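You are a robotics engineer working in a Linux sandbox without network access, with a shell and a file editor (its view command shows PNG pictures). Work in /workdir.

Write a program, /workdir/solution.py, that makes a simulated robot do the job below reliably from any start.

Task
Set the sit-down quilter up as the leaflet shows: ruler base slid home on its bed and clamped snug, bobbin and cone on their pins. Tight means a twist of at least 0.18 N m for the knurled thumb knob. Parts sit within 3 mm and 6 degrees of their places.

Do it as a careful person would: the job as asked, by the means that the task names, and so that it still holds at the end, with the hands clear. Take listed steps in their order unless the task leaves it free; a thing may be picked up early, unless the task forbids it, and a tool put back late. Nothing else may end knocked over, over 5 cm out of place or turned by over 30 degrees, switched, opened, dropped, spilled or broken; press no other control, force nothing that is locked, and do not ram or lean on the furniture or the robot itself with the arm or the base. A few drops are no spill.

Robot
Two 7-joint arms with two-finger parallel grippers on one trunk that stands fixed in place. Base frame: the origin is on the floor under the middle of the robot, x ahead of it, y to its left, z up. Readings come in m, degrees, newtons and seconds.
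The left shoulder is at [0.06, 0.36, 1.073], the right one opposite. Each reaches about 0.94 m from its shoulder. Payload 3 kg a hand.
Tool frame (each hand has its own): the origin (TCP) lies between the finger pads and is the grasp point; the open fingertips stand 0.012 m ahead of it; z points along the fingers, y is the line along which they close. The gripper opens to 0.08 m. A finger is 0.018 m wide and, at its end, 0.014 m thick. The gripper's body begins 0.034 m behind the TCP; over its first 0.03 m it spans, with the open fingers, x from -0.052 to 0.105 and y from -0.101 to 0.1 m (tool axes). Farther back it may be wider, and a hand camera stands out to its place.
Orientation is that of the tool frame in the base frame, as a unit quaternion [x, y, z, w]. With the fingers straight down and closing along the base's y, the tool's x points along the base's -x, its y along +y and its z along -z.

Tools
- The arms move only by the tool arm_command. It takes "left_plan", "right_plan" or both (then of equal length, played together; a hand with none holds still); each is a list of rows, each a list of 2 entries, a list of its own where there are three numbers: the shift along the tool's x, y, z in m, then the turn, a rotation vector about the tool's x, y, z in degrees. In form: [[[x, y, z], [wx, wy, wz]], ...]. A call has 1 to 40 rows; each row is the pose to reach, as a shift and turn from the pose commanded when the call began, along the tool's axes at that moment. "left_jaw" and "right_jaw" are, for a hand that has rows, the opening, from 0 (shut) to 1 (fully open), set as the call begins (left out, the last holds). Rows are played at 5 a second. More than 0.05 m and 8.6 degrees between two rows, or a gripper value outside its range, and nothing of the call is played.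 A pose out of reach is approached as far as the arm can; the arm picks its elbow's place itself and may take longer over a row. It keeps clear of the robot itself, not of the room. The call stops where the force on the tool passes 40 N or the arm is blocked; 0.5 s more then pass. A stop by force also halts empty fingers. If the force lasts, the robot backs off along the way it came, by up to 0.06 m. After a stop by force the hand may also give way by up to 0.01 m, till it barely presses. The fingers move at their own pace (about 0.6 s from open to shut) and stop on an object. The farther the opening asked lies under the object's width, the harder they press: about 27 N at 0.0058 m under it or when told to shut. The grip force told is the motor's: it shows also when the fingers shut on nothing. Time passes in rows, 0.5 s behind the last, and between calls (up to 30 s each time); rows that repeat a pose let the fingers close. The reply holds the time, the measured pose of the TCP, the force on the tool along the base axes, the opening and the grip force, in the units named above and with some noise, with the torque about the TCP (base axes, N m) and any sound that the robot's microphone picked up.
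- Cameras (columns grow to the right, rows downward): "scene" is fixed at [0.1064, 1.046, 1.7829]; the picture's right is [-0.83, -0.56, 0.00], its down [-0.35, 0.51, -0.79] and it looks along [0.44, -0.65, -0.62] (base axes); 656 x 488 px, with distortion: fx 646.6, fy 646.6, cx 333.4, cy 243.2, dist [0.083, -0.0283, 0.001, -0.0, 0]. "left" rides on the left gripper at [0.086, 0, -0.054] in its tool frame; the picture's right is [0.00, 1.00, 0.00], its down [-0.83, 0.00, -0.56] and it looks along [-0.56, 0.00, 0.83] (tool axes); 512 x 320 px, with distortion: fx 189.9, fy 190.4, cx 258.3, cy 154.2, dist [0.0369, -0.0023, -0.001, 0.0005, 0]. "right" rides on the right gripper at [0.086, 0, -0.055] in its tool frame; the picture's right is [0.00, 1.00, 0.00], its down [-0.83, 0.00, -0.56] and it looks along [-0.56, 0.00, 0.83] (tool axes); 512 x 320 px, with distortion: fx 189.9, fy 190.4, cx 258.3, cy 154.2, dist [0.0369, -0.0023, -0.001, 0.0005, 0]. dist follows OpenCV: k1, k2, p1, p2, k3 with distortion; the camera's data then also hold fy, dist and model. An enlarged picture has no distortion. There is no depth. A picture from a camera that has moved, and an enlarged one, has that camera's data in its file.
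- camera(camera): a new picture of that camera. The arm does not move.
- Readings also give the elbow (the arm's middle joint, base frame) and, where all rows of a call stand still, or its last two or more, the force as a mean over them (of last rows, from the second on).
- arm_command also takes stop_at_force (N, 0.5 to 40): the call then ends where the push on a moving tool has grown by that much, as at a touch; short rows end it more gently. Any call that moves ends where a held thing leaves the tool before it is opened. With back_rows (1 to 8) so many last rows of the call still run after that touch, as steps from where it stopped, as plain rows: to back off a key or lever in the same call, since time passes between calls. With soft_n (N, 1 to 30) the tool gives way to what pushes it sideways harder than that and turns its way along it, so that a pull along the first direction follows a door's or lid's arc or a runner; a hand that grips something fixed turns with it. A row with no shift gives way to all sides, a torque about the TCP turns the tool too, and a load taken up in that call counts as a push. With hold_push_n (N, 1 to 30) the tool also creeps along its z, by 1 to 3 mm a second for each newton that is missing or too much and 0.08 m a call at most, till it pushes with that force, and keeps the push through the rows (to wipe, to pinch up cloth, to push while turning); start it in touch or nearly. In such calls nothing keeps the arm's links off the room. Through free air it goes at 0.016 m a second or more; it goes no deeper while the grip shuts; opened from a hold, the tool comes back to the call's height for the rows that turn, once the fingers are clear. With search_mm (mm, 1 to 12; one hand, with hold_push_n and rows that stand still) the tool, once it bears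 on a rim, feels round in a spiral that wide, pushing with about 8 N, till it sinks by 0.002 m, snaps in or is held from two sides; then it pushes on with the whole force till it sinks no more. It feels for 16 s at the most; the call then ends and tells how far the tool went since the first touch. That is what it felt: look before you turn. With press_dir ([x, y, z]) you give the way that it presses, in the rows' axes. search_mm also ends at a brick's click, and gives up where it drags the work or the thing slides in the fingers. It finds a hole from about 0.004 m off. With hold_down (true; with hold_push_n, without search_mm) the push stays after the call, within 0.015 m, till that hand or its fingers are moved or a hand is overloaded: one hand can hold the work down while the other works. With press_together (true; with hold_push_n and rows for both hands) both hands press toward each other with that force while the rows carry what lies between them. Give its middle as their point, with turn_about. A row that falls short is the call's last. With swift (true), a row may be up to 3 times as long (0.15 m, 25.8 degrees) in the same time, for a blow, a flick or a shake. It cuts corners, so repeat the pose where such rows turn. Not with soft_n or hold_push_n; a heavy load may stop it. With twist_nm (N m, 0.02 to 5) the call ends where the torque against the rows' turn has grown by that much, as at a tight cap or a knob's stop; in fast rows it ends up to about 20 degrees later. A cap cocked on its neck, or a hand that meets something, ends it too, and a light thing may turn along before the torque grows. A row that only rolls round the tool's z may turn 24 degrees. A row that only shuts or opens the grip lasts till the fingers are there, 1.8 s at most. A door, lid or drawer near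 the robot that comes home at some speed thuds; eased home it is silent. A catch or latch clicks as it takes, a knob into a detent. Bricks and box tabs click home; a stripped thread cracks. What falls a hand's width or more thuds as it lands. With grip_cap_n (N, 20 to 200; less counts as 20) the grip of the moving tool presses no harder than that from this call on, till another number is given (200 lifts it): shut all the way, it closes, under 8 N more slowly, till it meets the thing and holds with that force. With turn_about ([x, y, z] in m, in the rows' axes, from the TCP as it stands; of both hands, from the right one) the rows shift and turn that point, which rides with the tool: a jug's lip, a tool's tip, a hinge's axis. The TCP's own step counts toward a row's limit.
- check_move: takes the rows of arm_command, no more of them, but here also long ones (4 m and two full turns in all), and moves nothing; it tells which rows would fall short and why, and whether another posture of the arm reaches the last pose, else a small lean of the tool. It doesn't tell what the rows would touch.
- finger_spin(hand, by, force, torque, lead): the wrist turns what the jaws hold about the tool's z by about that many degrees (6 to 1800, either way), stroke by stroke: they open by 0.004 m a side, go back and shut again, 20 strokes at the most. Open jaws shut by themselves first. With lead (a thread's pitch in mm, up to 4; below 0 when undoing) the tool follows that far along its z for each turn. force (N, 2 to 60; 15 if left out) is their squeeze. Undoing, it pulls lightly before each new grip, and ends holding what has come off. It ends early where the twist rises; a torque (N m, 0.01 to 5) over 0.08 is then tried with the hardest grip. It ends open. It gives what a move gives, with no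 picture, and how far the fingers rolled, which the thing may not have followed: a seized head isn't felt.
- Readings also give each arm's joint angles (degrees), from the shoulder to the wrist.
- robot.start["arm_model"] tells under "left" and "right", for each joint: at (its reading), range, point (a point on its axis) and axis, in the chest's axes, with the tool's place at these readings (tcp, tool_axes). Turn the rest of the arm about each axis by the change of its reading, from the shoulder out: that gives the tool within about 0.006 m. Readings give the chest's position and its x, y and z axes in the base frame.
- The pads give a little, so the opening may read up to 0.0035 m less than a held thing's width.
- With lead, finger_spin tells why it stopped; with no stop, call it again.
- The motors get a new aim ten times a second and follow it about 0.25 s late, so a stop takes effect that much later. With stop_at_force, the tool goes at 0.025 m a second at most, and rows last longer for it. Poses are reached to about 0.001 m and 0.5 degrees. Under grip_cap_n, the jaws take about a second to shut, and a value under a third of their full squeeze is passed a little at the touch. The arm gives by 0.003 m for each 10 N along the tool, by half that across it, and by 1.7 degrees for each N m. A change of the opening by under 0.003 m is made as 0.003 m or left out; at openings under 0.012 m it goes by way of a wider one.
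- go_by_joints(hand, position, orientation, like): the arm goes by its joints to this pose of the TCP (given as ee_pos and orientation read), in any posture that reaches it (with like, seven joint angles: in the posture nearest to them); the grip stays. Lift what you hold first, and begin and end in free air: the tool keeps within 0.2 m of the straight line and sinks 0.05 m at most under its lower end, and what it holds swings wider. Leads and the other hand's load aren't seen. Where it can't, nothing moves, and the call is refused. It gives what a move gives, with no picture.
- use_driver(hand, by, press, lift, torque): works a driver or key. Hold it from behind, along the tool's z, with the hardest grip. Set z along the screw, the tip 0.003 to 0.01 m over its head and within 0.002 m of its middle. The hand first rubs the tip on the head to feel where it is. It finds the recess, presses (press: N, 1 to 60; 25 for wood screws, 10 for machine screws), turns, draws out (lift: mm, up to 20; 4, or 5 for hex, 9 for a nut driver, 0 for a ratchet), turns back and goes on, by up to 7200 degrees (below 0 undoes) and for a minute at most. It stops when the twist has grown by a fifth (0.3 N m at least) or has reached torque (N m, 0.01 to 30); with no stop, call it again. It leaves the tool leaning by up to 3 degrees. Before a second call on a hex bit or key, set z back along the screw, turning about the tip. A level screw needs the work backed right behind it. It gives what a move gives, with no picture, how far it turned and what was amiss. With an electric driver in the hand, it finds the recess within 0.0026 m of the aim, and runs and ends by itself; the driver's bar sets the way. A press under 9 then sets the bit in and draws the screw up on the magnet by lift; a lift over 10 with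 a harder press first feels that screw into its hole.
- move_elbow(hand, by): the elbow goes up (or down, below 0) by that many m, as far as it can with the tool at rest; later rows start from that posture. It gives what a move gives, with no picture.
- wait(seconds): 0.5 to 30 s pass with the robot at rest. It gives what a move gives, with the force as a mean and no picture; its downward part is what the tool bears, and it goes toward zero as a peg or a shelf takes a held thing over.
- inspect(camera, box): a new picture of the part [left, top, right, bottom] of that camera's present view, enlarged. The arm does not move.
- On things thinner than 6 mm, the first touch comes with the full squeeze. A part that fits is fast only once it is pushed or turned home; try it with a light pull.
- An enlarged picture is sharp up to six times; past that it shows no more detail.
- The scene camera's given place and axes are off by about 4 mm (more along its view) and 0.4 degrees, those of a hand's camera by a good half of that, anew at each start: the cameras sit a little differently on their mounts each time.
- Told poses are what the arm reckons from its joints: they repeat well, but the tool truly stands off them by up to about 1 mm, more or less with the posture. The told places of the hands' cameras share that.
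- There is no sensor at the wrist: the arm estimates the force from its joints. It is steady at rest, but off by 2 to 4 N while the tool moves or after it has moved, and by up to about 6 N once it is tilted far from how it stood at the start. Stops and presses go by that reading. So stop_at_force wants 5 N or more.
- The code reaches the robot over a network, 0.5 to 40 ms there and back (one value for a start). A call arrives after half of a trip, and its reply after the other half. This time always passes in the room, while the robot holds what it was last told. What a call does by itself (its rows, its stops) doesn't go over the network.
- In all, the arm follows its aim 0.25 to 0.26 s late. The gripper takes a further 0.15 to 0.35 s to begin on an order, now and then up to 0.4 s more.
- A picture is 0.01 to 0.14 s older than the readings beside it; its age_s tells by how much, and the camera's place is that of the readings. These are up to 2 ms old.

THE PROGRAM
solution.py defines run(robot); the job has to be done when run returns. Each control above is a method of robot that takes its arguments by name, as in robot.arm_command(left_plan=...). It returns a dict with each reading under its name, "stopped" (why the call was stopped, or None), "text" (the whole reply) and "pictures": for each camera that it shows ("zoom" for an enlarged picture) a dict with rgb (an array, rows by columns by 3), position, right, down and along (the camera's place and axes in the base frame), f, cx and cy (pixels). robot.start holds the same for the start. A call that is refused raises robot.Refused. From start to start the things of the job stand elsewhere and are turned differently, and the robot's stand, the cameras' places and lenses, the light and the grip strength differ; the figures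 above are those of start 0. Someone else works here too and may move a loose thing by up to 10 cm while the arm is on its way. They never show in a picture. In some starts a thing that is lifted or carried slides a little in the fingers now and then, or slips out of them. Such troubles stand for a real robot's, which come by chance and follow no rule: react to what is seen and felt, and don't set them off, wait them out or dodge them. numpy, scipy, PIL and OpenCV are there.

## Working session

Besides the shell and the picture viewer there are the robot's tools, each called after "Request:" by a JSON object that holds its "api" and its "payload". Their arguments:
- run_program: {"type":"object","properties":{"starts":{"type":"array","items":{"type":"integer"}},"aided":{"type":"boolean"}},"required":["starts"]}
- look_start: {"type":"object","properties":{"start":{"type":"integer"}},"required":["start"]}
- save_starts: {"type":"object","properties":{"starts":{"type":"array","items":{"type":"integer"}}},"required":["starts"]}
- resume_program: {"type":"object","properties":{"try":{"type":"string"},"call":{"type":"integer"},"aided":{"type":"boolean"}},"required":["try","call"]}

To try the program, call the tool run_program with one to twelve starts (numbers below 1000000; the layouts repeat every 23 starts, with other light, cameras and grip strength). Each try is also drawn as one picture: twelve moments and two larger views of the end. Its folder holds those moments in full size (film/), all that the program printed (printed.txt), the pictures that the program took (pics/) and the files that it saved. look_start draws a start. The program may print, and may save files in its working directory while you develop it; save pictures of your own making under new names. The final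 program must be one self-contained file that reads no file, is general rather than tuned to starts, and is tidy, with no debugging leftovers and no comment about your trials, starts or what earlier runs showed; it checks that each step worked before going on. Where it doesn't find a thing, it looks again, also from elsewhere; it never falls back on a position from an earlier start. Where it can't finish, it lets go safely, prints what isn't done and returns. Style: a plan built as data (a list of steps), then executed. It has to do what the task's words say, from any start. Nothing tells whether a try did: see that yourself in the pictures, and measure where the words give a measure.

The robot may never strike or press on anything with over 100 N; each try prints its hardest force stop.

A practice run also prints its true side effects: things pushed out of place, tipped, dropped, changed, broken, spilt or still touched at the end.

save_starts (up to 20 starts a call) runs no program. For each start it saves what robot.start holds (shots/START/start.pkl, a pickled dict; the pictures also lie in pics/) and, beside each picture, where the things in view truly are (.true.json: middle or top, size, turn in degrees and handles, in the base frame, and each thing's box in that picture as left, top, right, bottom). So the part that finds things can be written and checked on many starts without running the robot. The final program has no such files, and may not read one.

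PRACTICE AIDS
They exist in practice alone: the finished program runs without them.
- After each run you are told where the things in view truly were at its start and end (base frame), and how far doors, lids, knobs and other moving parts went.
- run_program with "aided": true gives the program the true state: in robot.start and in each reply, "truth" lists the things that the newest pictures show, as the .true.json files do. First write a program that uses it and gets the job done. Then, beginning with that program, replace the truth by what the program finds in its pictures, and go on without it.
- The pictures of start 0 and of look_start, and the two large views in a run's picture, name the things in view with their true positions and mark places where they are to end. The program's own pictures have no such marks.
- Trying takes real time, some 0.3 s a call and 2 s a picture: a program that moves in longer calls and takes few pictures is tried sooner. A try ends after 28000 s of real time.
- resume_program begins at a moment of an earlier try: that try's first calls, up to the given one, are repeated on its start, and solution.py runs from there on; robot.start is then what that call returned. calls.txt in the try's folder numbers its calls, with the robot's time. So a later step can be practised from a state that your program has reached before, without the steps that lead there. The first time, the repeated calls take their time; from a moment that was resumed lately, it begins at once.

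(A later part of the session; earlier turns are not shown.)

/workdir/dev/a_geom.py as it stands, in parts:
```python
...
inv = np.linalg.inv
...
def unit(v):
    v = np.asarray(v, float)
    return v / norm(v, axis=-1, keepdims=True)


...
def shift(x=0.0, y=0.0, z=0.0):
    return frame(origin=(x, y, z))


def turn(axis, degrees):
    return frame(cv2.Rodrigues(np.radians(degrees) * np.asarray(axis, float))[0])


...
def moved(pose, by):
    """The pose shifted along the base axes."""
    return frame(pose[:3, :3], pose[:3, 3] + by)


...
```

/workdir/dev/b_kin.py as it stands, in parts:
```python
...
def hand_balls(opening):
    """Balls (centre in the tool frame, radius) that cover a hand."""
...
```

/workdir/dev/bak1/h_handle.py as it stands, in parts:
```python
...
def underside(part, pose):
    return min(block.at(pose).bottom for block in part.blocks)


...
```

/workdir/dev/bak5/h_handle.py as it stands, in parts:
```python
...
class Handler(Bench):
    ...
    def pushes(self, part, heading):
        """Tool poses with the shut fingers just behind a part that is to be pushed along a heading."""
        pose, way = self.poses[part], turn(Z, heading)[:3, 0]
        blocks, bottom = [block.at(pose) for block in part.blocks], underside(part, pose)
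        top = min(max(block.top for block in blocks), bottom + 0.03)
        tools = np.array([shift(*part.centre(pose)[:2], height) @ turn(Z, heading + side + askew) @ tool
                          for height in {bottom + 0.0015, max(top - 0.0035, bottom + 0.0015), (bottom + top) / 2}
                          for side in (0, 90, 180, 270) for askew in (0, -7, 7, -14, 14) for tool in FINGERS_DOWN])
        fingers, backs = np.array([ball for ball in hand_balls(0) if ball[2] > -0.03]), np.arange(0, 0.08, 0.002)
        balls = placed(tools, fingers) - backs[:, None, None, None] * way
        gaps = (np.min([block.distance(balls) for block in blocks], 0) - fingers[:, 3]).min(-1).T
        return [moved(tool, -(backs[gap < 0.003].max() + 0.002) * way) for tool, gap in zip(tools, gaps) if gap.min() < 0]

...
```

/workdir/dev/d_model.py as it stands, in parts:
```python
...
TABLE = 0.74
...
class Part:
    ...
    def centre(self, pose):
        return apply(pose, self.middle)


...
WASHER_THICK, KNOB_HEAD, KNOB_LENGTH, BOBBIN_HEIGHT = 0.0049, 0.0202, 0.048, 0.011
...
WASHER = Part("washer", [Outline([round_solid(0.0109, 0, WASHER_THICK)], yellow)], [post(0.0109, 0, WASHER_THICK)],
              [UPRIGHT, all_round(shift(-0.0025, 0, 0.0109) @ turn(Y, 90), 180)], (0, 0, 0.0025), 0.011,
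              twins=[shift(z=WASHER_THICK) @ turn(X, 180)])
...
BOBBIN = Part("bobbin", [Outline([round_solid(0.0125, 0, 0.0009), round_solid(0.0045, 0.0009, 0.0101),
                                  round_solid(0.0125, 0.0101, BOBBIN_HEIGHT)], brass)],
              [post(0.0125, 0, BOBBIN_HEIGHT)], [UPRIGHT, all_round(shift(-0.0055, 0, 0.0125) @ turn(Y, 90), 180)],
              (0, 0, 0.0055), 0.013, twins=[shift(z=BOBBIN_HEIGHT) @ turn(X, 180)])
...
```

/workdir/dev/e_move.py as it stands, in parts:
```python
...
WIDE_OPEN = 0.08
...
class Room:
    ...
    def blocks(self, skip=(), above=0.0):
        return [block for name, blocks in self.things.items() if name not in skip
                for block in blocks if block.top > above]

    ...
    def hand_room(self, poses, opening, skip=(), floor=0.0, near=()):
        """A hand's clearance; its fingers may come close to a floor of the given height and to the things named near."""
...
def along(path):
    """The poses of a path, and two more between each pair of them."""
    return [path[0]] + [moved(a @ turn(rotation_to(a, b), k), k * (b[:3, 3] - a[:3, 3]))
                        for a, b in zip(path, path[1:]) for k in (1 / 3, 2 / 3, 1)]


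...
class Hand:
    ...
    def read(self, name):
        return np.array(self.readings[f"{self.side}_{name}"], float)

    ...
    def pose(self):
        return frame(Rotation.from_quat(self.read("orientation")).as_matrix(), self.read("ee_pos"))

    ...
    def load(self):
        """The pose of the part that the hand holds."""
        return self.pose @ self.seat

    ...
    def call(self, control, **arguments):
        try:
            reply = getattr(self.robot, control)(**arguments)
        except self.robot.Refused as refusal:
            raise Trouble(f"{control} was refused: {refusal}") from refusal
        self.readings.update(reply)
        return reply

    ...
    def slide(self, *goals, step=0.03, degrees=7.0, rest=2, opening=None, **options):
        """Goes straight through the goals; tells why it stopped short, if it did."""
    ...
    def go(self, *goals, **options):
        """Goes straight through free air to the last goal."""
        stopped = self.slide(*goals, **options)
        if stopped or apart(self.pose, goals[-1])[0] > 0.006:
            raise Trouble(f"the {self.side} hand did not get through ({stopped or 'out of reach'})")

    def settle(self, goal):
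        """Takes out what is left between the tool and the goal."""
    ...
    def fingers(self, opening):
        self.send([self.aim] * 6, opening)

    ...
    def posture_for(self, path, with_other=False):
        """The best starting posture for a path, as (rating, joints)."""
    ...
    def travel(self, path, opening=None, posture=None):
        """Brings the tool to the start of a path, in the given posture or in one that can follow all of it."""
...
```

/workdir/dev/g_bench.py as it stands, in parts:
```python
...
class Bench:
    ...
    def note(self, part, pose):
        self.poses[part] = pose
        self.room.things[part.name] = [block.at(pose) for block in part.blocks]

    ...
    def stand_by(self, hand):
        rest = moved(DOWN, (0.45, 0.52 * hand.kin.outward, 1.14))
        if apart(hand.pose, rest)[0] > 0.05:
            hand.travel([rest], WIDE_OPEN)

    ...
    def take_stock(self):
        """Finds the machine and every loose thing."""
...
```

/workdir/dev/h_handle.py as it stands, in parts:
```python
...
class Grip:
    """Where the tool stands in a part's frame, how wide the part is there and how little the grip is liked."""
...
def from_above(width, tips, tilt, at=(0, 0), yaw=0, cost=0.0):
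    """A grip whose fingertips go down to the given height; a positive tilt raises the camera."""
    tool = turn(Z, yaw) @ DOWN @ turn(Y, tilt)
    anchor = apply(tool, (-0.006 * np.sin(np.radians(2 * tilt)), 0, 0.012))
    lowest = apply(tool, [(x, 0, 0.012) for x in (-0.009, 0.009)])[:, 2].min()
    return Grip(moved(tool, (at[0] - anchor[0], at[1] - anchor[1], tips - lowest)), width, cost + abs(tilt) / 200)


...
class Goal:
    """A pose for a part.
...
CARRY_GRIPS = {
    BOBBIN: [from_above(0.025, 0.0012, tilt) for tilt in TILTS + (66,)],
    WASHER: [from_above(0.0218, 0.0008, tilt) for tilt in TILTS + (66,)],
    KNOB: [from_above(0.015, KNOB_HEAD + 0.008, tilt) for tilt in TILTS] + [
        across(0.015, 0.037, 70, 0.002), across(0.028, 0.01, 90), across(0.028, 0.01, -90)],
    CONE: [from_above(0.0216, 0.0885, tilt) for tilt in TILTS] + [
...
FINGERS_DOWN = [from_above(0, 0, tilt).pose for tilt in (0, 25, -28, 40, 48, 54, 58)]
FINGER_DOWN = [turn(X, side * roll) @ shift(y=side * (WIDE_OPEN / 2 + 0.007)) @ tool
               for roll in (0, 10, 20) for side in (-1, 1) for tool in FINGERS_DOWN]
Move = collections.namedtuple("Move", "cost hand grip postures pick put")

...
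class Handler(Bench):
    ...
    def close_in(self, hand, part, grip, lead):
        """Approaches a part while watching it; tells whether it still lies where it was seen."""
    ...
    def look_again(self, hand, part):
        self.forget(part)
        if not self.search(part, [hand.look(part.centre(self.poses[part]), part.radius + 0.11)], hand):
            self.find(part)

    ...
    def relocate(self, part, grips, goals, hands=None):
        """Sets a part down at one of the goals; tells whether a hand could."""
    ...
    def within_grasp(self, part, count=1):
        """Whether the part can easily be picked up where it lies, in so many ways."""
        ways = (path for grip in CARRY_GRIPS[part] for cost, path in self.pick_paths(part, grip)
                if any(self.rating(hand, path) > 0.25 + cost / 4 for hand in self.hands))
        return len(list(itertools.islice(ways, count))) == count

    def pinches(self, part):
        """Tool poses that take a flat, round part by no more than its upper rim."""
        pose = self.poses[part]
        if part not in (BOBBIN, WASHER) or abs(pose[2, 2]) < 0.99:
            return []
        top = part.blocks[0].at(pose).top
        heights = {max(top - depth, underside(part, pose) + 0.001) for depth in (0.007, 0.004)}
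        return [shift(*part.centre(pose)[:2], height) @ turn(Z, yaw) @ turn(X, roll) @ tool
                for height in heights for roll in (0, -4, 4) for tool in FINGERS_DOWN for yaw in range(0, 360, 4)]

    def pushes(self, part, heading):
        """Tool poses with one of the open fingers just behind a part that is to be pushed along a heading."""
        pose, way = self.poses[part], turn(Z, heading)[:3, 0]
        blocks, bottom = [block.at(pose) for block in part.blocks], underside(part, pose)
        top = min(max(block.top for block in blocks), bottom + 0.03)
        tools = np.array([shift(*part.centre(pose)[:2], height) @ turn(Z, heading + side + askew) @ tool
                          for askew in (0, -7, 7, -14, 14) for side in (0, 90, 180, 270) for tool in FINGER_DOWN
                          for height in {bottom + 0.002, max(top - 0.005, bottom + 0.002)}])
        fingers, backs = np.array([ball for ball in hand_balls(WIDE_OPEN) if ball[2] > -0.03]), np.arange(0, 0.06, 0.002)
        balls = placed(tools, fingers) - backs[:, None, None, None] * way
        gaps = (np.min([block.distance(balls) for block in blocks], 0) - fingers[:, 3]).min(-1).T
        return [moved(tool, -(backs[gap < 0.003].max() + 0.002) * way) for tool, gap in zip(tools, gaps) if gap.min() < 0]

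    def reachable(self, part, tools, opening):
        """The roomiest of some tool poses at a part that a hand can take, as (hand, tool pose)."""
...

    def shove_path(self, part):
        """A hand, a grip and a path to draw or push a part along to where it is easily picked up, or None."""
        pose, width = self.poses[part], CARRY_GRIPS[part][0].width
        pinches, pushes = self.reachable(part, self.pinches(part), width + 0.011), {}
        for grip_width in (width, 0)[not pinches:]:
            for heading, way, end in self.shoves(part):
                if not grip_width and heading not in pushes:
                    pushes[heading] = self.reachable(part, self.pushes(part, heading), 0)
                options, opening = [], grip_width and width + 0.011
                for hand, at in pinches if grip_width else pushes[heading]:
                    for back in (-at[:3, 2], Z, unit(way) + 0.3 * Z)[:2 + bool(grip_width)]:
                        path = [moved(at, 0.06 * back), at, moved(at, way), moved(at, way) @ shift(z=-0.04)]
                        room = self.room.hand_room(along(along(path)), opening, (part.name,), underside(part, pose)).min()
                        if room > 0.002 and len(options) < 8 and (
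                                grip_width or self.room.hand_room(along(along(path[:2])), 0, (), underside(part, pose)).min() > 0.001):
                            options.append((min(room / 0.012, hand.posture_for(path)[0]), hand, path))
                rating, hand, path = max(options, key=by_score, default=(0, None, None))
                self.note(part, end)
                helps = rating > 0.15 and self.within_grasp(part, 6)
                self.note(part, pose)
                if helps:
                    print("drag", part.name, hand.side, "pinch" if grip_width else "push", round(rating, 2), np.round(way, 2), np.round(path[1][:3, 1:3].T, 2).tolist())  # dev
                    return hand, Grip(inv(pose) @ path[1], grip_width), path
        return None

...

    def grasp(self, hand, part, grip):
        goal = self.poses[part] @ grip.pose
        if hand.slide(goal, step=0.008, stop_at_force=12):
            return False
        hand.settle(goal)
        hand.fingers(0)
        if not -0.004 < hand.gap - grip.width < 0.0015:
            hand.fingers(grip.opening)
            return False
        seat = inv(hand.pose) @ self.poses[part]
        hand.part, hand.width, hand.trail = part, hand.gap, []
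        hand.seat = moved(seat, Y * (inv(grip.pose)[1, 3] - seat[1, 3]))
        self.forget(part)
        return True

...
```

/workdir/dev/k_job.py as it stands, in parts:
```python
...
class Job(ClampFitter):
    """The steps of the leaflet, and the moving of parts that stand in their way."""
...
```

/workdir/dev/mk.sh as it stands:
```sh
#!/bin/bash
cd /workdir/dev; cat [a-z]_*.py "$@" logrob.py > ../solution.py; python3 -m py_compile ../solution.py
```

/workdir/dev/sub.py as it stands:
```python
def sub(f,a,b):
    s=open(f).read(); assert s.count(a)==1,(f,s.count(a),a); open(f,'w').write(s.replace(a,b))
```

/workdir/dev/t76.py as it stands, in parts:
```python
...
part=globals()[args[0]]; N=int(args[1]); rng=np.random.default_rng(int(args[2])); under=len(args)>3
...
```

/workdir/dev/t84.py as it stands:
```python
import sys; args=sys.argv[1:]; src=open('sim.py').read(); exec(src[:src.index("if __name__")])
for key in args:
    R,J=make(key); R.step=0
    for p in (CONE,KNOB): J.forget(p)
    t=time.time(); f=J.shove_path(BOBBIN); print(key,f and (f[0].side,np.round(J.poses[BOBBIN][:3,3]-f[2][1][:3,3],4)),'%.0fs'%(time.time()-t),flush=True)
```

```bash
cd /workdir/dev; sed -n 164,244p ../runs/052_start3/trace.txt | grep -E "^drag|match|stop_at_force': (7|20)" | cut -c1-130; sed -n 111,143p ../runs/052_start7/trace.txt | grep -E "^drag|match|stop_at_force': (7|20)" | cut -c1-130; grep -l "^drag" ../runs/05[34]*/trace.txt ../runs/04*/trace.txt; for f in ../runs/053_start3 ../runs/053_start10 ../runs/054_start26 ../runs/054_start30 ../runs/054_start31 ../runs/054_start33; do echo $f; grep -A28 "^drag" $f/trace.txt | grep -E "^drag|match bobbin.* (0\.[5-9]|1\.0)[0-9]*$|stop_at_force': (20)" | cut -c1-130; done
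```

```text
drag bobbin left 0.31 [0.   0.08 0.  ] [[-0.98, -0.17, -0.12], [0.21, -0.82, -0.53]]
[123] arm l12 t172 [0.8599,0.0625,0.7663] F[-2.3,-0.9,0.4] M[-0.13,-0.2,0.28] g0.0/15.9 q[0,89,37,38,29,44,73] {'stop_at_force': 7
[124] arm l19 t176 [0.8611,0.1425,0.7644] F[-2.9,0.56,-0.55] M[-0.21,-0.36,0.25] g0.0/15.7 q[-10,84,37,49,31,45,67] {'stop_at_forc
    match bobbin [0.855 0.134 0.746] 0.74 0.0
    match bobbin [0.855 0.134 0.746] 0.74 0.0
    match bobbin [0.853 0.093 0.751] 0.74 1.0
    match bobbin [0.853 0.093 0.751] 0.74 0.21
drag bobbin left 0.49 [0.02 0.03 0.  ] [[-0.95, -0.31, 0.0], [0.25, -0.77, -0.59]]
[136] arm l13 t196 [0.8508,0.0986,0.7654] F[-2.1,0.8,0.4] M[-0.26,-0.31,0.2] g0.0/15.6 q[-5,79,33,56,34,35,80] {'stop_at_force': 7
[137] arm l11 t199 [0.8705,0.1324,0.7623] F[-3.82,0.7,-2.15] M[-0.6,-0.4,0.24] g0.0/15.0 q[-4,83,31,46,32,42,81] {'stop_at_force':
    match bobbin [0.873 0.127 0.747] 0.74 0.0
    match bobbin [0.873 0.127 0.747] 0.74 0.0
    match bobbin [0.853 0.093 0.751] 0.74 0.98
    match bobbin [0.853 0.093 0.751] 0.74 0.08
drag bobbin left 0.63 [0.02 0.03 0.  ] [[-0.95, -0.31, 0.0], [0.25, -0.77, -0.59]]
[149] arm l13 t219 [0.8532,0.1012,0.7655] F[-2.8,2.3,-0.4] M[-0.52,-0.22,0.39] g0.0/15.9 q[-5,79,33,55,34,36,79] {'stop_at_force':
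[150] arm l11 t222 [0.8734,0.1354,0.7626] F[-4.35,0.36,-1.72] M[-0.48,-0.44,0.3] g0.0/15.4 q[-4,84,31,44,32,43,81] {'stop_at_force
    match bobbin [0.876 0.13  0.747] 0.74 0.0
    match bobbin [0.876 0.13  0.747] 0.74 0.0
    match bobbin [0.865 0.097 0.751] 0.74 0.94
    match bobbin [0.865 0.097 0.751] 0.74 0.09
drag bobbin left 0.71 [0.02 0.03 0.  ] [[-0.89, -0.44, -0.12], [0.42, -0.7, -0.58]]
[162] arm l13 t242 [0.8681,0.1065,0.7667] F[-1.6,2.8,0.0] M[-0.12,-0.05,-0.08] g0.0/15.4 q[-4,78,35,58,39,22,74] {'stop_at_force':
[163] arm l11 t245 [0.8874,0.1392,0.7663] F[-2.96,-1.17,5.72] M[-0.25,-0.28,0.14] g0.0/15.8 q[-4,81,33,51,37,27,76] {'stop_at_forc
    match bobbin [0.885 0.132 0.747] 0.74 0.9
    match bobbin [0.885 0.132 0.747] 0.74 0.06
drag bobbin left 0.79 [-0.    0.04  0.  ] [[0.64, -0.77, 0.0], [0.62, 0.52, -0.59]]
[90] arm l13 t156 [0.6968,0.0429,0.7651] F[0.2,-1.5,3.4] M[-0.1,0.07,0.02] g0.0/21.0 q[34,55,2,87,-77,55,-47] {'stop_at_force': 7}
[91] arm l11 t158 [0.6965,0.0839,0.7627] F[-0.17,-2.99,3.82] M[-0.05,0.11,0.11] g0.0/21.2 q[32,52,0,93,-80,51,-44] {'stop_at_force
    match bobbin [0.702 0.087 0.747] 0.74 0.0
    match bobbin [0.702 0.087 0.747] 0.74 0.0
    match bobbin [0.698 0.062 0.751] 0.74 0.68
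    match bobbin [0.698 0.062 0.751] 0.74 0.04
../runs/053_start10/trace.txt
../runs/053_start3/trace.txt
../runs/053_start5/trace.txt
../runs/054_start24/trace.txt
../runs/054_start26/trace.txt
../runs/043_start10/trace.txt
../runs/043_start3/trace.txt
../runs/043_start8/trace.txt
../runs/045_start3/trace.txt
../runs/045_start8/trace.txt
../runs/046_start10/trace.txt
../runs/047_start10/trace.txt
../runs/047_start3/trace.txt
../runs/053_start3
drag bobbin left 0.32 [0.   0.08 0.  ] [[-0.98, -0.17, -0.12], [0.21, -0.82, -0.53]]
[126] arm l19 t182 [0.8592,0.1416,0.7626] F[-2.8,2.57,-0.33] M[-0.3,-0.23,0.22] g0.0/16.0 q[-10,83,36,50,32,44,66] {'stop_at_force
    match bobbin [0.855 0.133 0.745] 0.74 1.0
../runs/053_start10
drag bobbin right 0.52 [-0.   -0.04 -0.  ] [[0.99, -0.1, 0.0], [0.08, 0.74, -0.67]]
    match bobbin [ 0.863 -0.275  0.751] 0.74 0.73
../runs/054_start26
drag bobbin left 0.24 [0.   0.08 0.  ] [[-0.98, -0.17, -0.12], [0.21, -0.82, -0.53]]
[159] arm l20 t215 [0.8577,0.149,0.7644] F[2.32,0.29,3.67] M[0.37,0.17,-0.25] g0.0/20.0 q[-7,80,30,50,41,47,63] {'stop_at_force': 
    match bobbin [0.856 0.057 0.751] 0.74 0.99
drag bobbin left 0.38 [0.   0.08 0.  ] [[-0.98, -0.17, -0.12], [0.21, -0.82, -0.53]]
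[172] arm l19 t233 [0.861,0.1433,0.7643] F[0.71,-0.47,3.62] M[0.38,0.11,-0.02] g0.0/21.4 q[-6,81,29,49,41,46,64] {'stop_at_force':
    match bobbin [0.856 0.049 0.751] 0.74 1.0
drag bobbin left 0.26 [0.   0.12 0.  ] [[-0.98, -0.17, -0.12], [0.21, -0.82, -0.53]]
[185] arm l28 t252 [0.8585,0.1807,0.7649] F[1.52,-1.33,3.74] M[0.59,0.17,-0.24] g0.0/21.1 q[-10,79,29,52,42,48,62] {'stop_at_force
    match bobbin [0.852 0.065 0.751] 0.74 0.76
drag bobbin left 0.41 [0.   0.08 0.  ] [[-0.98, -0.17, -0.12], [0.21, -0.82, -0.53]]
[198] arm l20 t272 [0.8612,0.1451,0.7644] F[1.67,-0.07,3.08] M[0.34,0.36,-0.15] g0.0/21.6 q[-6,81,28,49,41,47,64] {'stop_at_force'
    match bobbin [0.856 0.057 0.751] 0.74 0.98
    match bobbin [0.856 0.057 0.751] 0.74 0.57
drag bobbin left 0.45 [0.   0.08 0.  ] [[-0.98, -0.17, -0.12], [0.21, -0.82, -0.53]]
[211] arm l20 t291 [0.8605,0.1484,0.7638] F[0.56,-0.31,3.42] M[0.32,0.15,-0.16] g0.0/20.9 q[-6,81,28,49,42,47,64] {'stop_at_force'
    match bobbin [0.86  0.061 0.751] 0.74 0.92
drag bobbin left 0.45 [0.   0.08 0.  ] [[-0.98, -0.17, -0.12], [0.21, -0.82, -0.53]]
[225] arm l20 t312 [0.8635,0.151,0.7635] F[0.52,-0.56,3.81] M[0.49,0.06,-0.13] g0.0/21.3 q[-10,84,38,48,28,45,68] {'stop_at_force'
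    match bobbin [0.856 0.069 0.751] 0.74 0.95
    match bobbin [0.856 0.069 0.751] 0.74 0.55
drag bobbin left 0.45 [0.   0.08 0.  ] [[-0.98, -0.17, -0.12], [0.21, -0.82, -0.53]]
[238] arm l19 t332 [0.8626,0.1471,0.7642] F[1.46,0.33,3.39] M[0.36,0.16,-0.09] g0.0/21.1 q[-8,83,32,47,36,47,66] {'stop_at_force':
    match bobbin [0.858 0.139 0.746] 0.74 0.95
../runs/054_start30
../runs/054_start31
../runs/054_start33
```

```bash
cd /workdir/dev; cat logrob.py x0.py; cat t78.py | head -30; python3 - <<'E'
import pickle,numpy as np
S=pickle.load(open('survey.pkl','rb'))
for s in range(12): print(s,np.round(S[s]['M'][:2,3],3),np.round(np.array(S[s]['T']['bobbin']['centre'])-S[s]['M'][:3,3],3),np.round(np.array(S[s]['T']['cone']['centre'])-S[s]['M'][:3,3],3))
E
```

```text
# ---- development harness
import pickle as _pk
BUDGET=globals().get("BUDGET",1400)
class _Log:
    def __init__(s,robot):
        s._r=robot; s.start=robot.start; s.Refused=robot.Refused; s._f=open('log.pkl','wb'); _pk.dump(('start',{},robot.start),s._f); s._f.flush(); s.n=0
    def __getattr__(s,name):
        fn=getattr(s._r,name)
        def call(**k):
            s.n+=1
            if s.n>BUDGET: raise RuntimeError('call budget spent')
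            try: r=fn(**k)
            except s.Refused as e:
                print(f'[{s.n}] {name} REFUSED {e}'); raise
            _pk.dump((name,k,dict(r)),s._f); s._f.flush()
            if name not in('inspect','camera','check_move'):
                for h in ('left','right'):
                    if h+'_plan' in k or k.get('hand')==h or (name=='wait' and h=='left'):
                        o={a:(round(b,3) if isinstance(b,float) else b) for a,b in k.items() if not a.endswith('_plan') and a not in('position','orientation','like','hand','press_dir')}
                        print(f"[{s.n}] {name[:3]} {h[0]}{len(k.get(h+'_plan',[]))} t{r['t']:.0f} {r[h+'_ee_pos']} F{r.get(h+'_mean force',r[h+'_force'])} M{r[h+'_wrist_torque']} g{r[h+'_finger_gap']}/{r[h+'_grasp_force']} q{[round(x) for x in r[h+'_joint angles']]} {o or ''} {'STOP '+str(r['stopped']) if r['stopped'] else ''}".replace(', ',','))
                extra=[l for l in r['text'].split('\n') if not l.startswith(('t:','left_','right_','chest')) and 'joints allow a turn' not in l and 'stops so far' not in l]
                if extra: print('      ',extra)
            return r
        return call
_run=run
def run(robot):
    np.set_printoptions(precision=4,suppress=True,linewidth=160)
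    import contextlib,traceback,time
    t0=time.process_time()
    with open('trace.txt','w',buffering=1) as f, contextlib.redirect_stdout(f):
        try: _run(_Log(robot))
        except Exception: traceback.print_exc(file=f)
    print('cpu %.0f'%(time.process_time()-t0), open('trace.txt').read().strip().split('\n')[-1][:200])
import pickle
def viewpose(point,az,el,dist,roll=0):
    d=turn(Z,az)[:3,:3]@vec(np.cos(np.radians(el)),0,-np.sin(np.radians(el)))
    return aimed(point-dist*d,d,turn(Z,az)[:3,:3]@Y)@turn(Z,roll)@inv(NOMINAL_MOUNT)
def up(P,h): return moved(P,h*Z)
def scenezoom(J,point,r):
    p=J.left.robot.start['pictures']['scene']; d=point-p['position']
    u=p['cx']+p['f']*(d@p['right'])/(d@p['along']); v=p['cy']+p['f']*(d@p['down'])/(d@p['along']); w=p['f']*r/(d@p['along'])
    J.left.call('inspect',camera='scene',box=[int(max(0,u-1.34*w)),int(max(0,v-w)),int(min(655,u+1.34*w)),int(min(487,v+w))])
def save(J,name='state'):
    r=J.left.robot
    extra={k:v for k,v in J.__dict__.items() if k not in('room','hands','left','right','poses','views','ratings','doubted')}
    pickle.dump(dict(start=r.start,room={k:[(b.half,b.corner,b.pose) for b in v] for k,v in J.room.things.items()},front=J.room.table_front,extra=extra,poses={p.name:P for p,P in J.poses.items()},
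        hands=[dict(mount=h.mount,aim=h.aim,seat=h.seat,trail=h.trail[-40:],width=h.width,part=h.part and h.part.name) for h in J.hands]),open(name+'.pkl','wb'))
    print('SAVED',name,'at call',r.n)
def restore(robot,cls,path):
    S=pickle.load(open(f'/workdir/runs/{path}.pkl','rb')); now=dict(robot.start); robot.start=S['start']
    J=cls(robot); J.left.readings.update(now); J.room.things={k:[Block(-h,h,c,p) for h,c,p in v] for k,v in S['room'].items()}; J.room.table_front=S['front']; J.__dict__.update(S['extra'])
    names={p.name:p for p in LOOSE+[BOARD]}
    J.poses={names[k]:v for k,v in S['poses'].items()}
    for h,d in zip(J.hands,S['hands']): h.__dict__.update(d); h.part=names.get(d['part'])
    return J
def roll_of(J,hand,tag):
    B=J.poses[BASE]; P=J.on_stud(JAW,B,0.039); hid=[b.at(B) for b in PLATE_BLOCKS]
    v=hand.look(JAW.centre(P),0.06); s=P
    for k in range(2): s,sh=fit(JAW.features,s,[v],level(0.004,0.003,3,8),0.005,hid)
    print('ROLL',tag,round(sh,2),(s[:3,3]-P[:3,3])*1000,rotation_to(P,s))
exec(open('g.py').read())
L=D.readlog('/workdir/runs/'+sys.argv[1]); last=None
for i,(n,k,r) in enumerate(L):
    for t in (r.get('truth') or []):
        if sys.argv[2] in str(t.get('name',t)):
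            key=(tuple(np.round(t.get('middle',t.get('centre')),3)),t.get('turn',t.get('yaw')))
            if key!=last: print(i,key,t.get('size'))
            last=key
0 [0.831 0.206] [-0.213 -0.188  0.004] [-0.149 -0.445  0.049]
1 [0.78  0.111] [-0.228 -0.199  0.006] [-0.134 -0.458  0.051]
2 [0.779 0.109] [-0.057  0.093  0.004] [ 0.03  -0.557  0.049]
3 [0.781 0.106] [ 0.073 -0.054  0.005] [-0.165 -0.186  0.05 ]
4 [0.782 0.107] [-0.048  0.098  0.006] [-0.198 -0.496  0.051]
5 [0.779 0.309] [-0.187 -0.188  0.005] [ 0.058 -0.461  0.05 ]
6 [0.78  0.109] [-0.076 -0.183  0.006] [ 0.012 -0.493  0.051]
7 [0.778 0.106] [-0.077 -0.058  0.005] [-0.184 -0.198  0.05 ]
8 [0.881 0.056] [-0.094 -0.206  0.005] [-0.094 -0.516  0.05 ]
9 [0.78  0.005] [-0.097 -0.11   0.005] [-0.162 -0.146  0.05 ]
10 [0.783 0.157] [ 0.076 -0.377  0.006] [-0.095 -0.197  0.051]
11 [0.781 0.107] [0.098 0.041 0.006] [-0.041 -0.477  0.051]
```

```bash
cd /workdir/dev; cat > /tmp/e.py <<'E'
from sub import sub
sub('h_handle.py','''        """Tool poses with one of the open fingers just behind a part that is to be pushed along a heading."""''',
'''        """Tool poses with the shut fingers just behind a part that is to be pushed along a heading."""''')
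sub('h_handle.py','''for tool in FINGER_DOWN
                          for height in {bottom + 0.002, max(top - 0.005, bottom + 0.002)}])''','''for tool in FINGERS_DOWN
                          for height in {bottom + 0.0015, max(top - 0.0035, bottom + 0.0015), (bottom + top) / 2}])''')
sub('h_handle.py','hand_balls(WIDE_OPEN) if ball[2] > -0.03]), np.arange(0, 0.06, 0.002)','hand_balls(0) if ball[2] > -0.03]), np.arange(0, 0.08, 0.002)')
sub('h_handle.py','''FINGER_DOWN = [turn(X, side * roll) @ shift(y=side * (WIDE_OPEN / 2 + 0.007)) @ tool
               for roll in (0, 10, 20) for side in (-1, 1) for tool in FINGERS_DOWN]
''','')
E
PYTHONPATH=. python3 /tmp/e.py
cat > z8.py <<'E'
def run(robot):
    J=Job(robot); J.take_stock()
    spot=J.machine@shift(-0.15,-0.44)
    J.relocate(BOBBIN,CARRY_GRIPS[BOBBIN],[Goal(spot)],[J.right]); H=J.right
    def truth():
        r=H.call('camera',camera='right')
        for t in r['truth']:
            if 'bobbin' in str(t.get('name',t)): return np.array(t.get('middle',t.get('centre')))
    V=[(0,0,0,3),(0,0,0,6),(7,9,0,3),(7,9,0,6),(7,14,0,3),(7,12,0,3),(7,12,2,3),(7,12,-2,3),(7,6,0,3),(12,12,0,3),(12,12,2,3),(12,9,0,3),(12,14,2,3),(7,12,4,3),(7,9,2,3),(7,9,-2,3),(0,0,7,3),(0,0,-7,3),(7,12,0,1.5),(7,12,0,6),(-7,-12,0,3),(-7,-9,0,3)]
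    first=True
    for roll,oy,ox,depth in V:
        p=J.poses[BOBBIN][:3,3] if first else truth()
        def tool(p,dz): return shift(p[0],p[1],TABLE+BOBBIN_HEIGHT+dz)@turn(Z,265)@shift(ox/1000)@turn(X,roll)@from_above(0,0,48,(0,oy/1000)).pose
        if first:
            H.travel([tool(p,0.03),tool(p,0)],0); p=truth(); first=False
        H.go(tool(p,0.012),opening=0); H.settle(H.aim)
        H.slide(tool(p,-depth/1000),step=0.004); f0=H.read('mean force'); z0=H.pose[2,3]-tool(p,0)[2,3]
        H.slide(moved(tool(p,-depth/1000),-0.035*Y),step=0.005); f1=H.read('mean force'); z1=H.pose[2,3]-tool(p,0)[2,3]
        H.slide(moved(H.aim,0.03*Z),opening=0.045,rest=4)
        q=truth(); print('RESULT',roll,oy,ox,depth,np.round((q-p)*1000,1),f0,round(z0*1000,1),f1,round(z1*1000,1))
        g=lambda p,z:shift(p[0],p[1],TABLE+z)@turn(Z,265)@from_above(0,0.002,48).pose
        if q[1]<spot[1,3]-0.012:
            H.slide(g(q,0.03),g(q,0),step=0.01); H.fingers(0); H.slide(g(spot[:3,3],0.001),step=0.01); H.fingers(0.045); H.slide(g(spot[:3,3],0.03),step=0.01)
E
./mk.sh x0.py z8.py
```

```text
(no output)
```

Request:
{"api": "run_program", "payload": {"starts": [28], "aided": true}}

```text
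start 28: the program ran to its end; ended at 463 s after 323 calls; force stops 3, the hardest at 40 N; side effects: none; picture: runs/055_start28/film.png
truly, at the start (base frame, m): slotted ruler base middle [0.701, 0.585, 0.783], turned 121.0 degrees; clamp jaw middle [0.624, 0.322, 0.761], turned -108.0 degrees; thrust washer middle [0.604, 0.258, 0.758], turned -108.0 degrees; brass bobbin middle [0.592, 0.121, 0.745], turned -121.0 degrees; quilting thread cone middle [0.837, -0.152, 0.79], turned 61.0 degrees; knurled thumb knob middle [0.588, 0.208, 0.772], turned -108.0 degrees
truly, at the end (base frame, m): slotted ruler base middle [0.701, 0.585, 0.783], turned 121.0 degrees; clamp jaw middle [0.624, 0.322, 0.761], turned -108.0 degrees; thrust washer middle [0.604, 0.258, 0.758], turned -108.0 degrees; brass bobbin middle [0.63, -0.133, 0.745], turned -52.0 degrees; quilting thread cone middle [0.837, -0.152, 0.79], turned 61.0 degrees; knurled thumb knob middle [0.588, 0.208, 0.772], turned -108.0 degrees; black lead middle [0.708, -0.4, 0.743]; small ribbed board middle [0.608, 0.269, 0.75], turned -108.0 degrees
cpu 21 [323] arm r5 t463 [0.6296,-0.1378,0.7868] F[-1.16,0.64,-2.43] M[0.01,-0.03,-0.2] g0.0452/0.1 q[-41,62,55,120,8,15,80]
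```

```bash
cd /workdir/dev; d=$(ls -d ../runs/055*); grep -E "RESULT|Error|Trouble" $d/trace.txt | cut -c1-170
```

```text
RESULT 0 0 0 3 [ 0. -9.  0.] [-3.23  0.61  7.83] -0.1 [-2.72 -0.2  -2.44] -3.8
RESULT 0 0 0 6 [-4.  5.  0.] [-2.03 -0.83 16.84] -0.0 [-2.03 -0.83 16.84] -6.1
RESULT 7 9 0 3 [  0. -34.   0.] [-3.04  0.69  8.58] 0.3 [-2.01  4.32  8.06] 0.3
RESULT 7 9 0 6 [  1. -29.   0.] [-5.49 -0.46 16.16] -0.1 [-5.49 -0.46 16.16] 1.1
RESULT 7 14 0 3 [  0. -33.   0.] [-3.09  0.13  7.9 ] -0.4 [-0.9   3.25  6.49] -0.4
RESULT 7 12 0 3 [ -1. -33.   0.] [-2.2 -0.3  5.9] -0.4 [-1.94  2.95  7.5 ] -0.4
RESULT 7 12 2 3 [ -1. -33.   0.] [-3.18  1.27  8.69] -0.3 [-3.35  3.32  6.77] -0.4
RESULT 7 12 -2 3 [ -1. -33.   0.] [-2.58 -0.02  4.48] -0.7 [-0.32  3.39  5.56] -0.8
RESULT 7 6 0 3 [  1. -34.   0.] [-3.26 -0.27  8.95] 0.3 [-0.56  3.82  7.5 ] 0.6
RESULT 12 12 0 3 [ -1. -33.   0.] [-2.02  1.04  6.34] -1.0 [-1.17  3.21  7.12] -0.3
RESULT 12 12 2 3 [  0. -33.   0.] [-1.67 -0.73  7.1 ] 0.1 [-0.51  2.84  5.34] 0.0
RESULT 12 9 0 3 [  0. -33.   0.] [-4.48  0.72  8.08] 0.5 [-2.24  4.19  7.97] 0.5
RESULT 12 14 2 3 [ -1. -33.   0.] [-0.9   0.22  5.88] -0.5 [-1.39  3.3   5.76] -0.5
RESULT 7 12 4 3 [ -1. -33.   0.] [-4.25 -0.57  6.76] 0.1 [-1.31  4.06  5.6 ] -0.2
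RESULT 7 9 2 3 [  1. -33.   0.] [-3.35 -1.23  7.26] 0.2 [-1.34  3.75  5.98] -0.0
RESULT 7 9 -2 3 [  0. -32.   0.] [-3.    0.27  8.83] 0.1 [-3.42  4.7   8.4 ] -0.0
RESULT 0 0 7 3 [0. 0. 0.] [-0.57 -0.21  6.57] 0.1 [-1.76  1.81 -0.75] -3.7
RESULT 0 0 -7 3 [-1. -9.  0.] [-2.09  0.54  7.39] -0.0 [-1.81  1.48 -1.36] -3.5
RESULT 7 12 0 1.5 [ -1. -33.   0.] [-1.8  -0.08  5.03] -0.4 [-1.27  3.52  4.76] -0.3
RESULT 7 12 0 6 [ -1. -21.   0.] [-4.08 -1.01 14.37] -0.8 [-4.08 -1.01 14.37] -0.6
RESULT -7 -12 0 3 [  1. -34.   0.] [-4.27 -1.38  7.26] -0.8 [-2.55  4.4   7.89] -0.5
RESULT -7 -9 0 3 [  0. -33.   0.] [-3.34 -0.04  9.45] -0.1 [-2.12  3.51  5.81] 0.3
```

```bash
cd /workdir/dev; cat > /tmp/e.py <<'E'
from sub import sub
import re
s=open('h_handle.py').read()
a=s.index('    def pinches(self'); b=s.index('    def pushes(self')
s=s[:a]+'''    def pinches(self, part):
        """Tool poses that take a flat, round part by no more than its upper rim."""
        pose = self.poses[part]
        heights = {max(part.blocks[0].at(pose).top - depth, underside(part, pose) + 0.001) for depth in (0.007, 0.004)}
        return [shift(*part.centre(pose)[:2], height) @ turn(Z, yaw) @ turn(X, roll) @ tool
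                for height in heights for roll in (0, -4, 4) for tool in FINGERS_DOWN for yaw in range(0, 360, 4)]

    def presses(self, part):
        """Tool poses that press a corner of the shut fingers on the middle of a flat part, so that it follows them."""
        pose = self.poses[part]
        middle = shift(*part.centre(pose)[:2], part.blocks[0].at(pose).top - 0.003)
        return [middle @ turn(Z, yaw) @ turn(X, roll) @ shift(y=0.011 * np.sign(roll)) @ tool
                for roll in (-8, 8, -12, 12) for tool in FINGERS_DOWN[1:] for yaw in range(0, 360, 4)]

'''+s[b:]
a=s.index('    def shove_path(self'); b=s.index('    def grasp(self')
s=s[:a]+'''    def shove_options(self, part):
        """Means to shove a part, the surest first, as (width of the grip, hands with tool poses, shift, its end)."""
        shoves = list(self.shoves(part))
        if part in (BOBBIN, WASHER) and abs(self.poses[part][2, 2]) > 0.99:
            for width, contacts in ((CARRY_GRIPS[part][0].width, self.pinches), (0, self.presses)):
                takes = self.reachable(part, contacts(part), width and width + 0.011)
                yield from ((width, takes, way, end) for _, way, end in shoves)
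        pushes = functools.cache(lambda heading: self.reachable(part, self.pushes(part, heading), 0))
        yield from ((0, pushes(heading), way, end) for heading, way, end in shoves)

    def shove_path(self, part):
        """A hand, a grip and a path to draw or push a part along to where it is easily picked up, or None."""
        pose, floor = self.poses[part], underside(part, self.poses[part])
        for width, takes, way, end in self.shove_options(part):
            options, opening = [], width and width + 0.011
            for hand, at in takes:
                for back in (-at[:3, 2], Z, unit(unit(way) + 0.3 * Z)):
                    path = [moved(at, 0.06 * back), at, moved(at, way), moved(at, way) @ shift(z=-0.04)]
                    room = self.room.hand_room(along(along(path)), opening, (part.name,), floor).min()
                    approach = self.room.hand_room(along(along([path[0], moved(at, 0.012 * back)])), opening, (), floor)
                    if room > 0.002 and approach.min() > 0 and len(options) < 8:
                        options.append((min(room / 0.012, hand.posture_for(path)[0]), hand, path))
            rating, hand, path = max(options, key=by_score, default=(0, None, None))
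            self.note(part, end)
            helps = rating > 0.15 and self.within_grasp(part, 6)
            self.note(part, pose)
            if helps:
                print("drag", part.name, hand.side, "pinch" if width else "push", round(rating, 2), np.round(way, 2), np.round(path[1][:3, 1:3].T, 2).tolist())  # dev
                return hand, Grip(inv(pose) @ path[1], width), path
        return None

    def shove(self, part):
        """Draws or pushes a part to where it is easily picked up; tells whether a hand could try."""
        found = self.shove_path(part)
        if not found:
            return False
        hand, grip, path = found
        (start, at, end, _), opening = path, grip.width and grip.opening
        self.stand_by(hand.other)
        hand.travel(path, opening)
        if self.close_in(hand, part, grip, start[:3, 3] - at[:3, 3]):
            at_part, way = self.poses[part] @ grip.pose, end[:3, 3] - at[:3, 3]
            if self.grasp(hand, part, grip) if grip.width else not hand.slide(at_part, step=0.004, stop_at_force=16):
                hand.slide(moved(at_part, way), step=0.005, stop_at_force=15)
                self.poses[part], hand.part = hand.aim @ inv(grip.pose), None
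                hand.fingers(opening)
                start = moved(hand.aim, 0.002 * (Z - unit(way))) @ shift(z=-0.04)
        hand.go(start, step=0.012)
        self.look_again(hand, part)
        return True

'''+s[b:]
open('h_handle.py','w').write(s)
E
PYTHONPATH=. python3 /tmp/e.py; python3 t84.py 3 7 8 10; cat t76.py
```

```text
drag bobbin left pinch 0.23 [0.   0.08 0.  ] [[-0.98, -0.17, -0.07], [0.18, -0.79, -0.59]]
3 ('left', array([ 0.0021, -0.0061, -0.0213])) 1s
drag bobbin left pinch 0.66 [0.   0.04 0.  ] [[-0.79, -0.61, -0.07], [0.49, -0.56, -0.67]]
7 ('left', array([ 0.0038, -0.0032, -0.0217])) 1s
drag bobbin left pinch 0.21 [0.   0.04 0.  ] [[-0.87, -0.5, 0.0], [0.4, -0.7, -0.59]]
8 ('left', array([ 0.0032, -0.0055, -0.0213])) 0s
drag bobbin right push 0.55 [-0.   -0.08  0.  ] [[0.98, -0.1, 0.14], [0.17, 0.73, -0.66]]
10 ('right', array([-0.0083,  0.0058, -0.0241])) 4s
"""random drop scenarios, offline: t76.py PART N SEED [under]"""
import sys; args=sys.argv[1:]; src=open('sim.py').read(); exec(src[:src.index("if __name__")])
part=globals()[args[0]]; N=int(args[1]); rng=np.random.default_rng(int(args[2])); under=len(args)>3
ORDER=[JAW,WASHER,KNOB,BOBBIN,CONE]
def scenario(key):
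    R,J=make(key); M=J.machine
    J.note(CONE,M@shift(-0.14,-0.49)); J.note(BOBBIN,M@shift(-0.06,-0.5)); J.note(KNOB,M@shift(-0.2,-0.16)@KNOB_LYING)
    B=J.on_bed(HOME); J.note(BASE,B)
    for p,d in zip(ORDER[:ORDER.index(part)],(JAW_DEPTH,THREAD_END+WASHER_THICK,THREAD_END,None)):
        J.note(p,J.on_stud(p,B,d) if d else M@shift(*BOBBIN_SEAT))
    J.forget(part)
    while True:
        if under: x,y=rng.uniform(-0.11,-0.03),rng.uniform(-0.16,0.0)
        else: x,y=rng.uniform(-0.25,-0.06),(rng.uniform(-0.55,-0.15) if part is CONE else rng.uniform(-0.5,0.1))
        spot=apply(M,(x,y,0)); h=max(J.room.supports(spot,NAMES,-0.002),default=TABLE); k=rng.integers(len(part.stances)); st=part.stances[k]
        P=shift(*spot[:2],h)@st[rng.integers(len(st))]
        if part.twins and rng.random()<.5: P=P@part.twins[rng.integers(len(part.twins))]
        if J.room.clearance(apply(P,part.corners),0,(),h+0.001)>0.001: break
    J.note(part,P); return R,J,'%s M(%.2f,%.2f) at (%d,%d,%d) stance %d yaw %d'%(key,*M[:2,3],x*1000,y*1000,(h-TABLE)*1000,k,np.degrees(np.arctan2(P[1,2],P[0,2])))
for i in range(N):
    R,J,txt=scenario(str(rng.choice([0,1,2,5,8,9,10]))); t=time.time(); out=io.StringIO(); res='ok'; R.step=0
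    with contextlib.redirect_stdout(out):
        try: J.mount(part)
        except Trouble as e: res=f'FAIL {e}'
        except Exception: res=traceback.format_exc()
    print(part.name,txt,res,'%ds'%(time.time()-t),'drags',out.getvalue().count('drag '),' '.join(R.picks),R.worst[:2] or '',flush=True)
```

```bash
cd /workdir/dev; export OMP_NUM_THREADS=1 OPENBLAS_NUM_THREADS=1; (timeout 500 python3 sim.py 3 7 r1 r2 r3 r4 r5 r6 r7 r8 r9 r10 r11 r12 > /tmp/a.txt 2>&1 &) ; timeout 500 python3 sim.py 8 10 r13 r14 r15 r16 r17 r18 r19 r20 r21 r22 r23 r24 > /tmp/b.txt 2>&1; sleep 20; cat /tmp/a.txt /tmp/b.txt | cut -c1-220
```

```text
3 M(0.78,0.11) bob(73,-53) con(-163,-187) ok 52s calls 399 coneR:11x80 knobL:9x28 bbinL:0x0 bbinL:16x46 baseL:6x15 baseL:22x51 jawL:9x41 sherL:12x62 knobR:5x32 bbinR:7x66 coneR:5x80 [('NEAR', 1, None, 4)]
7 M(0.78,0.11) bob(-76,-58) con(-183,-198) ok 56s calls 374 coneR:10x79 knobR:10x36 bbinR:6x43 baseL:5x14 baseL:22x51 jawL:9x57 sherL:10x61 knobL:7x26 bbinR:5x64 coneR:5x80 [('NEAR', 1, 'bobbin', 4)]
r1 M(0.78,0.16) bob(-97,-197) con(83,-498) ok 54s calls 408 knobL:9x28 bbinR:10x61 jawR:16x86 baseL:6x14 baseL:23x51 jawR:11x56 sherL:13x55 knobL:5x31 bbinR:8x67 coneR:11x89 
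r2 M(0.88,0.06) bob(-22,78) con(9,-479) ok 46s calls 398 knobR:11x47 jawR:14x85 baseL:4x14 baseL:22x51 jawR:13x78 sherR:12x45 knobR:12x87 bbinL:18x64 coneR:13x90 
r3 M(0.88,0.00) bob(-136,-559) con(-39,-519) ok 12s calls 339 knobR:10x27 baseL:6x15 baseL:22x51 jawL:9x41 sherR:14x56 knobR:5x31 bbinR:9x85 coneR:6x83 
r4 M(0.83,0.31) bob(-20,59) con(76,-483) ok 69s calls 409 knobL:8x28 bbinL:15x84 baseL:7x43 baseL:27x51 jawL:14x91 sherL:16x84 knobL:5x31 bbinL:5x65 coneR:11x89 
r5 M(0.83,0.26) bob(-219,-527) con(-139,-536) ok 59s calls 385 knobL:13x34 jawL:12x30 baseL:5x15 baseL:25x50 jawL:17x95 sherL:12x62 knobL:7x26 bbinR:9x67 coneR:6x83 
8 M(0.88,0.06) bob(-93,-206) con(-91,-516) ok 21s calls 415 knobR:10x27 bbinL:0x0 bbinR:10x44 jawL:12x30 baseL:5x15 baseL:24x51 jawL:17x95 sherR:12x45 knobR:5x32 bbinR:8x67 coneR:6x83 
10 M(0.78,0.16) bob(79,-376) con(-93,-197) ok 27s calls 413 coneR:8x43 knobL:9x28 jawL:5x43 baseL:4x14 baseL:22x51 jawL:8x36 sherL:15x104 knobL:5x31 bbinR:15x116 coneR:5x80 
r13 M(0.88,0.31) bob(-234,40) con(-147,-526) FAIL 2 the ruler base cannot be brought to the table's edge 8s calls 47 knobL:9x35 jawL:7x63 
r14 M(0.78,0.26) bob(-17,81) con(-65,-461) ok 48s calls 410 knobR:10x47 jawL:13x30 baseL:5x15 baseL:26x50 jawL:17x95 sherL:13x45 knobL:14x88 bbinL:18x64 coneR:5x80 
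r15 M(0.88,0.21) bob(-9,-510) con(-38,-453) FAIL 2 the ruler base cannot be brought to the table's edge 9s calls 26 knobL:9x28 
r16 M(0.83,0.16) bob(-227,17) con(-90,-519) ok 30s calls 378 knobL:9x28 jawL:7x44 baseL:6x14 baseL:26x50 jawL:8x55 sherL:17x85 knobL:5x31 bbinL:7x66 coneR:6x83 
r17 M(0.83,0.26) bob(-32,-504) con(-111,-467) ok 17s calls 391 knobL:13x34 jawL:12x30 baseL:5x15 baseL:25x50 jawL:17x95 sherL:12x62 knobL:7x26 bbinR:13x114 coneR:5x80 
r18 M(0.88,0.11) bob(-232,47) con(-21,-505) ok 44s calls 386 knobR:9x28 jawR:13x65 baseL:7x15 baseL:26x51 jawR:12x77 sherL:14x103 knobR:5x31 bbinR:8x67 coneR:13x90 
r19 M(0.83,0.11) bob(-81,-47) con(72,-539) ok 13s calls 362 knobR:10x36 bbinR:12x65 baseL:5x15 baseL:23x51 jawL:9x57 sherL:10x61 knobL:7x26 bbinR:8x67 coneR:11x89 
r20 M(0.88,0.06) bob(-211,-494) con(-80,-507) ok 12s calls 368 knobR:9x27 jawL:12x30 baseL:6x15 baseL:22x51 jawL:17x95 sherR:12x45 knobR:5x32 bbinR:8x67 coneR:6x83 
r21 M(0.78,0.26) bob(-8,-429) con(-197,-147) ok 13s calls 381 coneR:9x63 knobL:12x36 baseL:5x15 baseL:26x50 jawL:10x56 sherL:11x61 knobL:7x26 bbinR:16x90 coneR:5x80 [('NEAR', 4, None, 5), ('NEAR', 4, None, 5), ('NEAR', 4
r22 M(0.88,0.11) bob(95,2) con(-168,-521) FAIL 10 no hand can bring the bobbin to its place 11s calls 293 knobL:9x28 jawL:5x43 baseL:3x14 baseL:26x51 jawL:9x35 sherL:15x104 knobR:5x31 
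r23 M(0.78,0.21) bob(-196,-128) con(-20,-504) ok 52s calls 392 knobL:9x28 jawR:12x65 baseL:6x15 baseL:25x52 jawR:12x78 sherL:14x68 knobL:7x46 bbinL:4x63 coneR:12x90 
r24 M(0.78,0.11) bob(-176,-135) con(-33,-542) ok 22s calls 338 knobL:10x28 baseL:6x14 baseL:22x51 jawL:9x36 sherL:13x62 knobL:7x31 bbinR:4x63 coneR:7x85 
```

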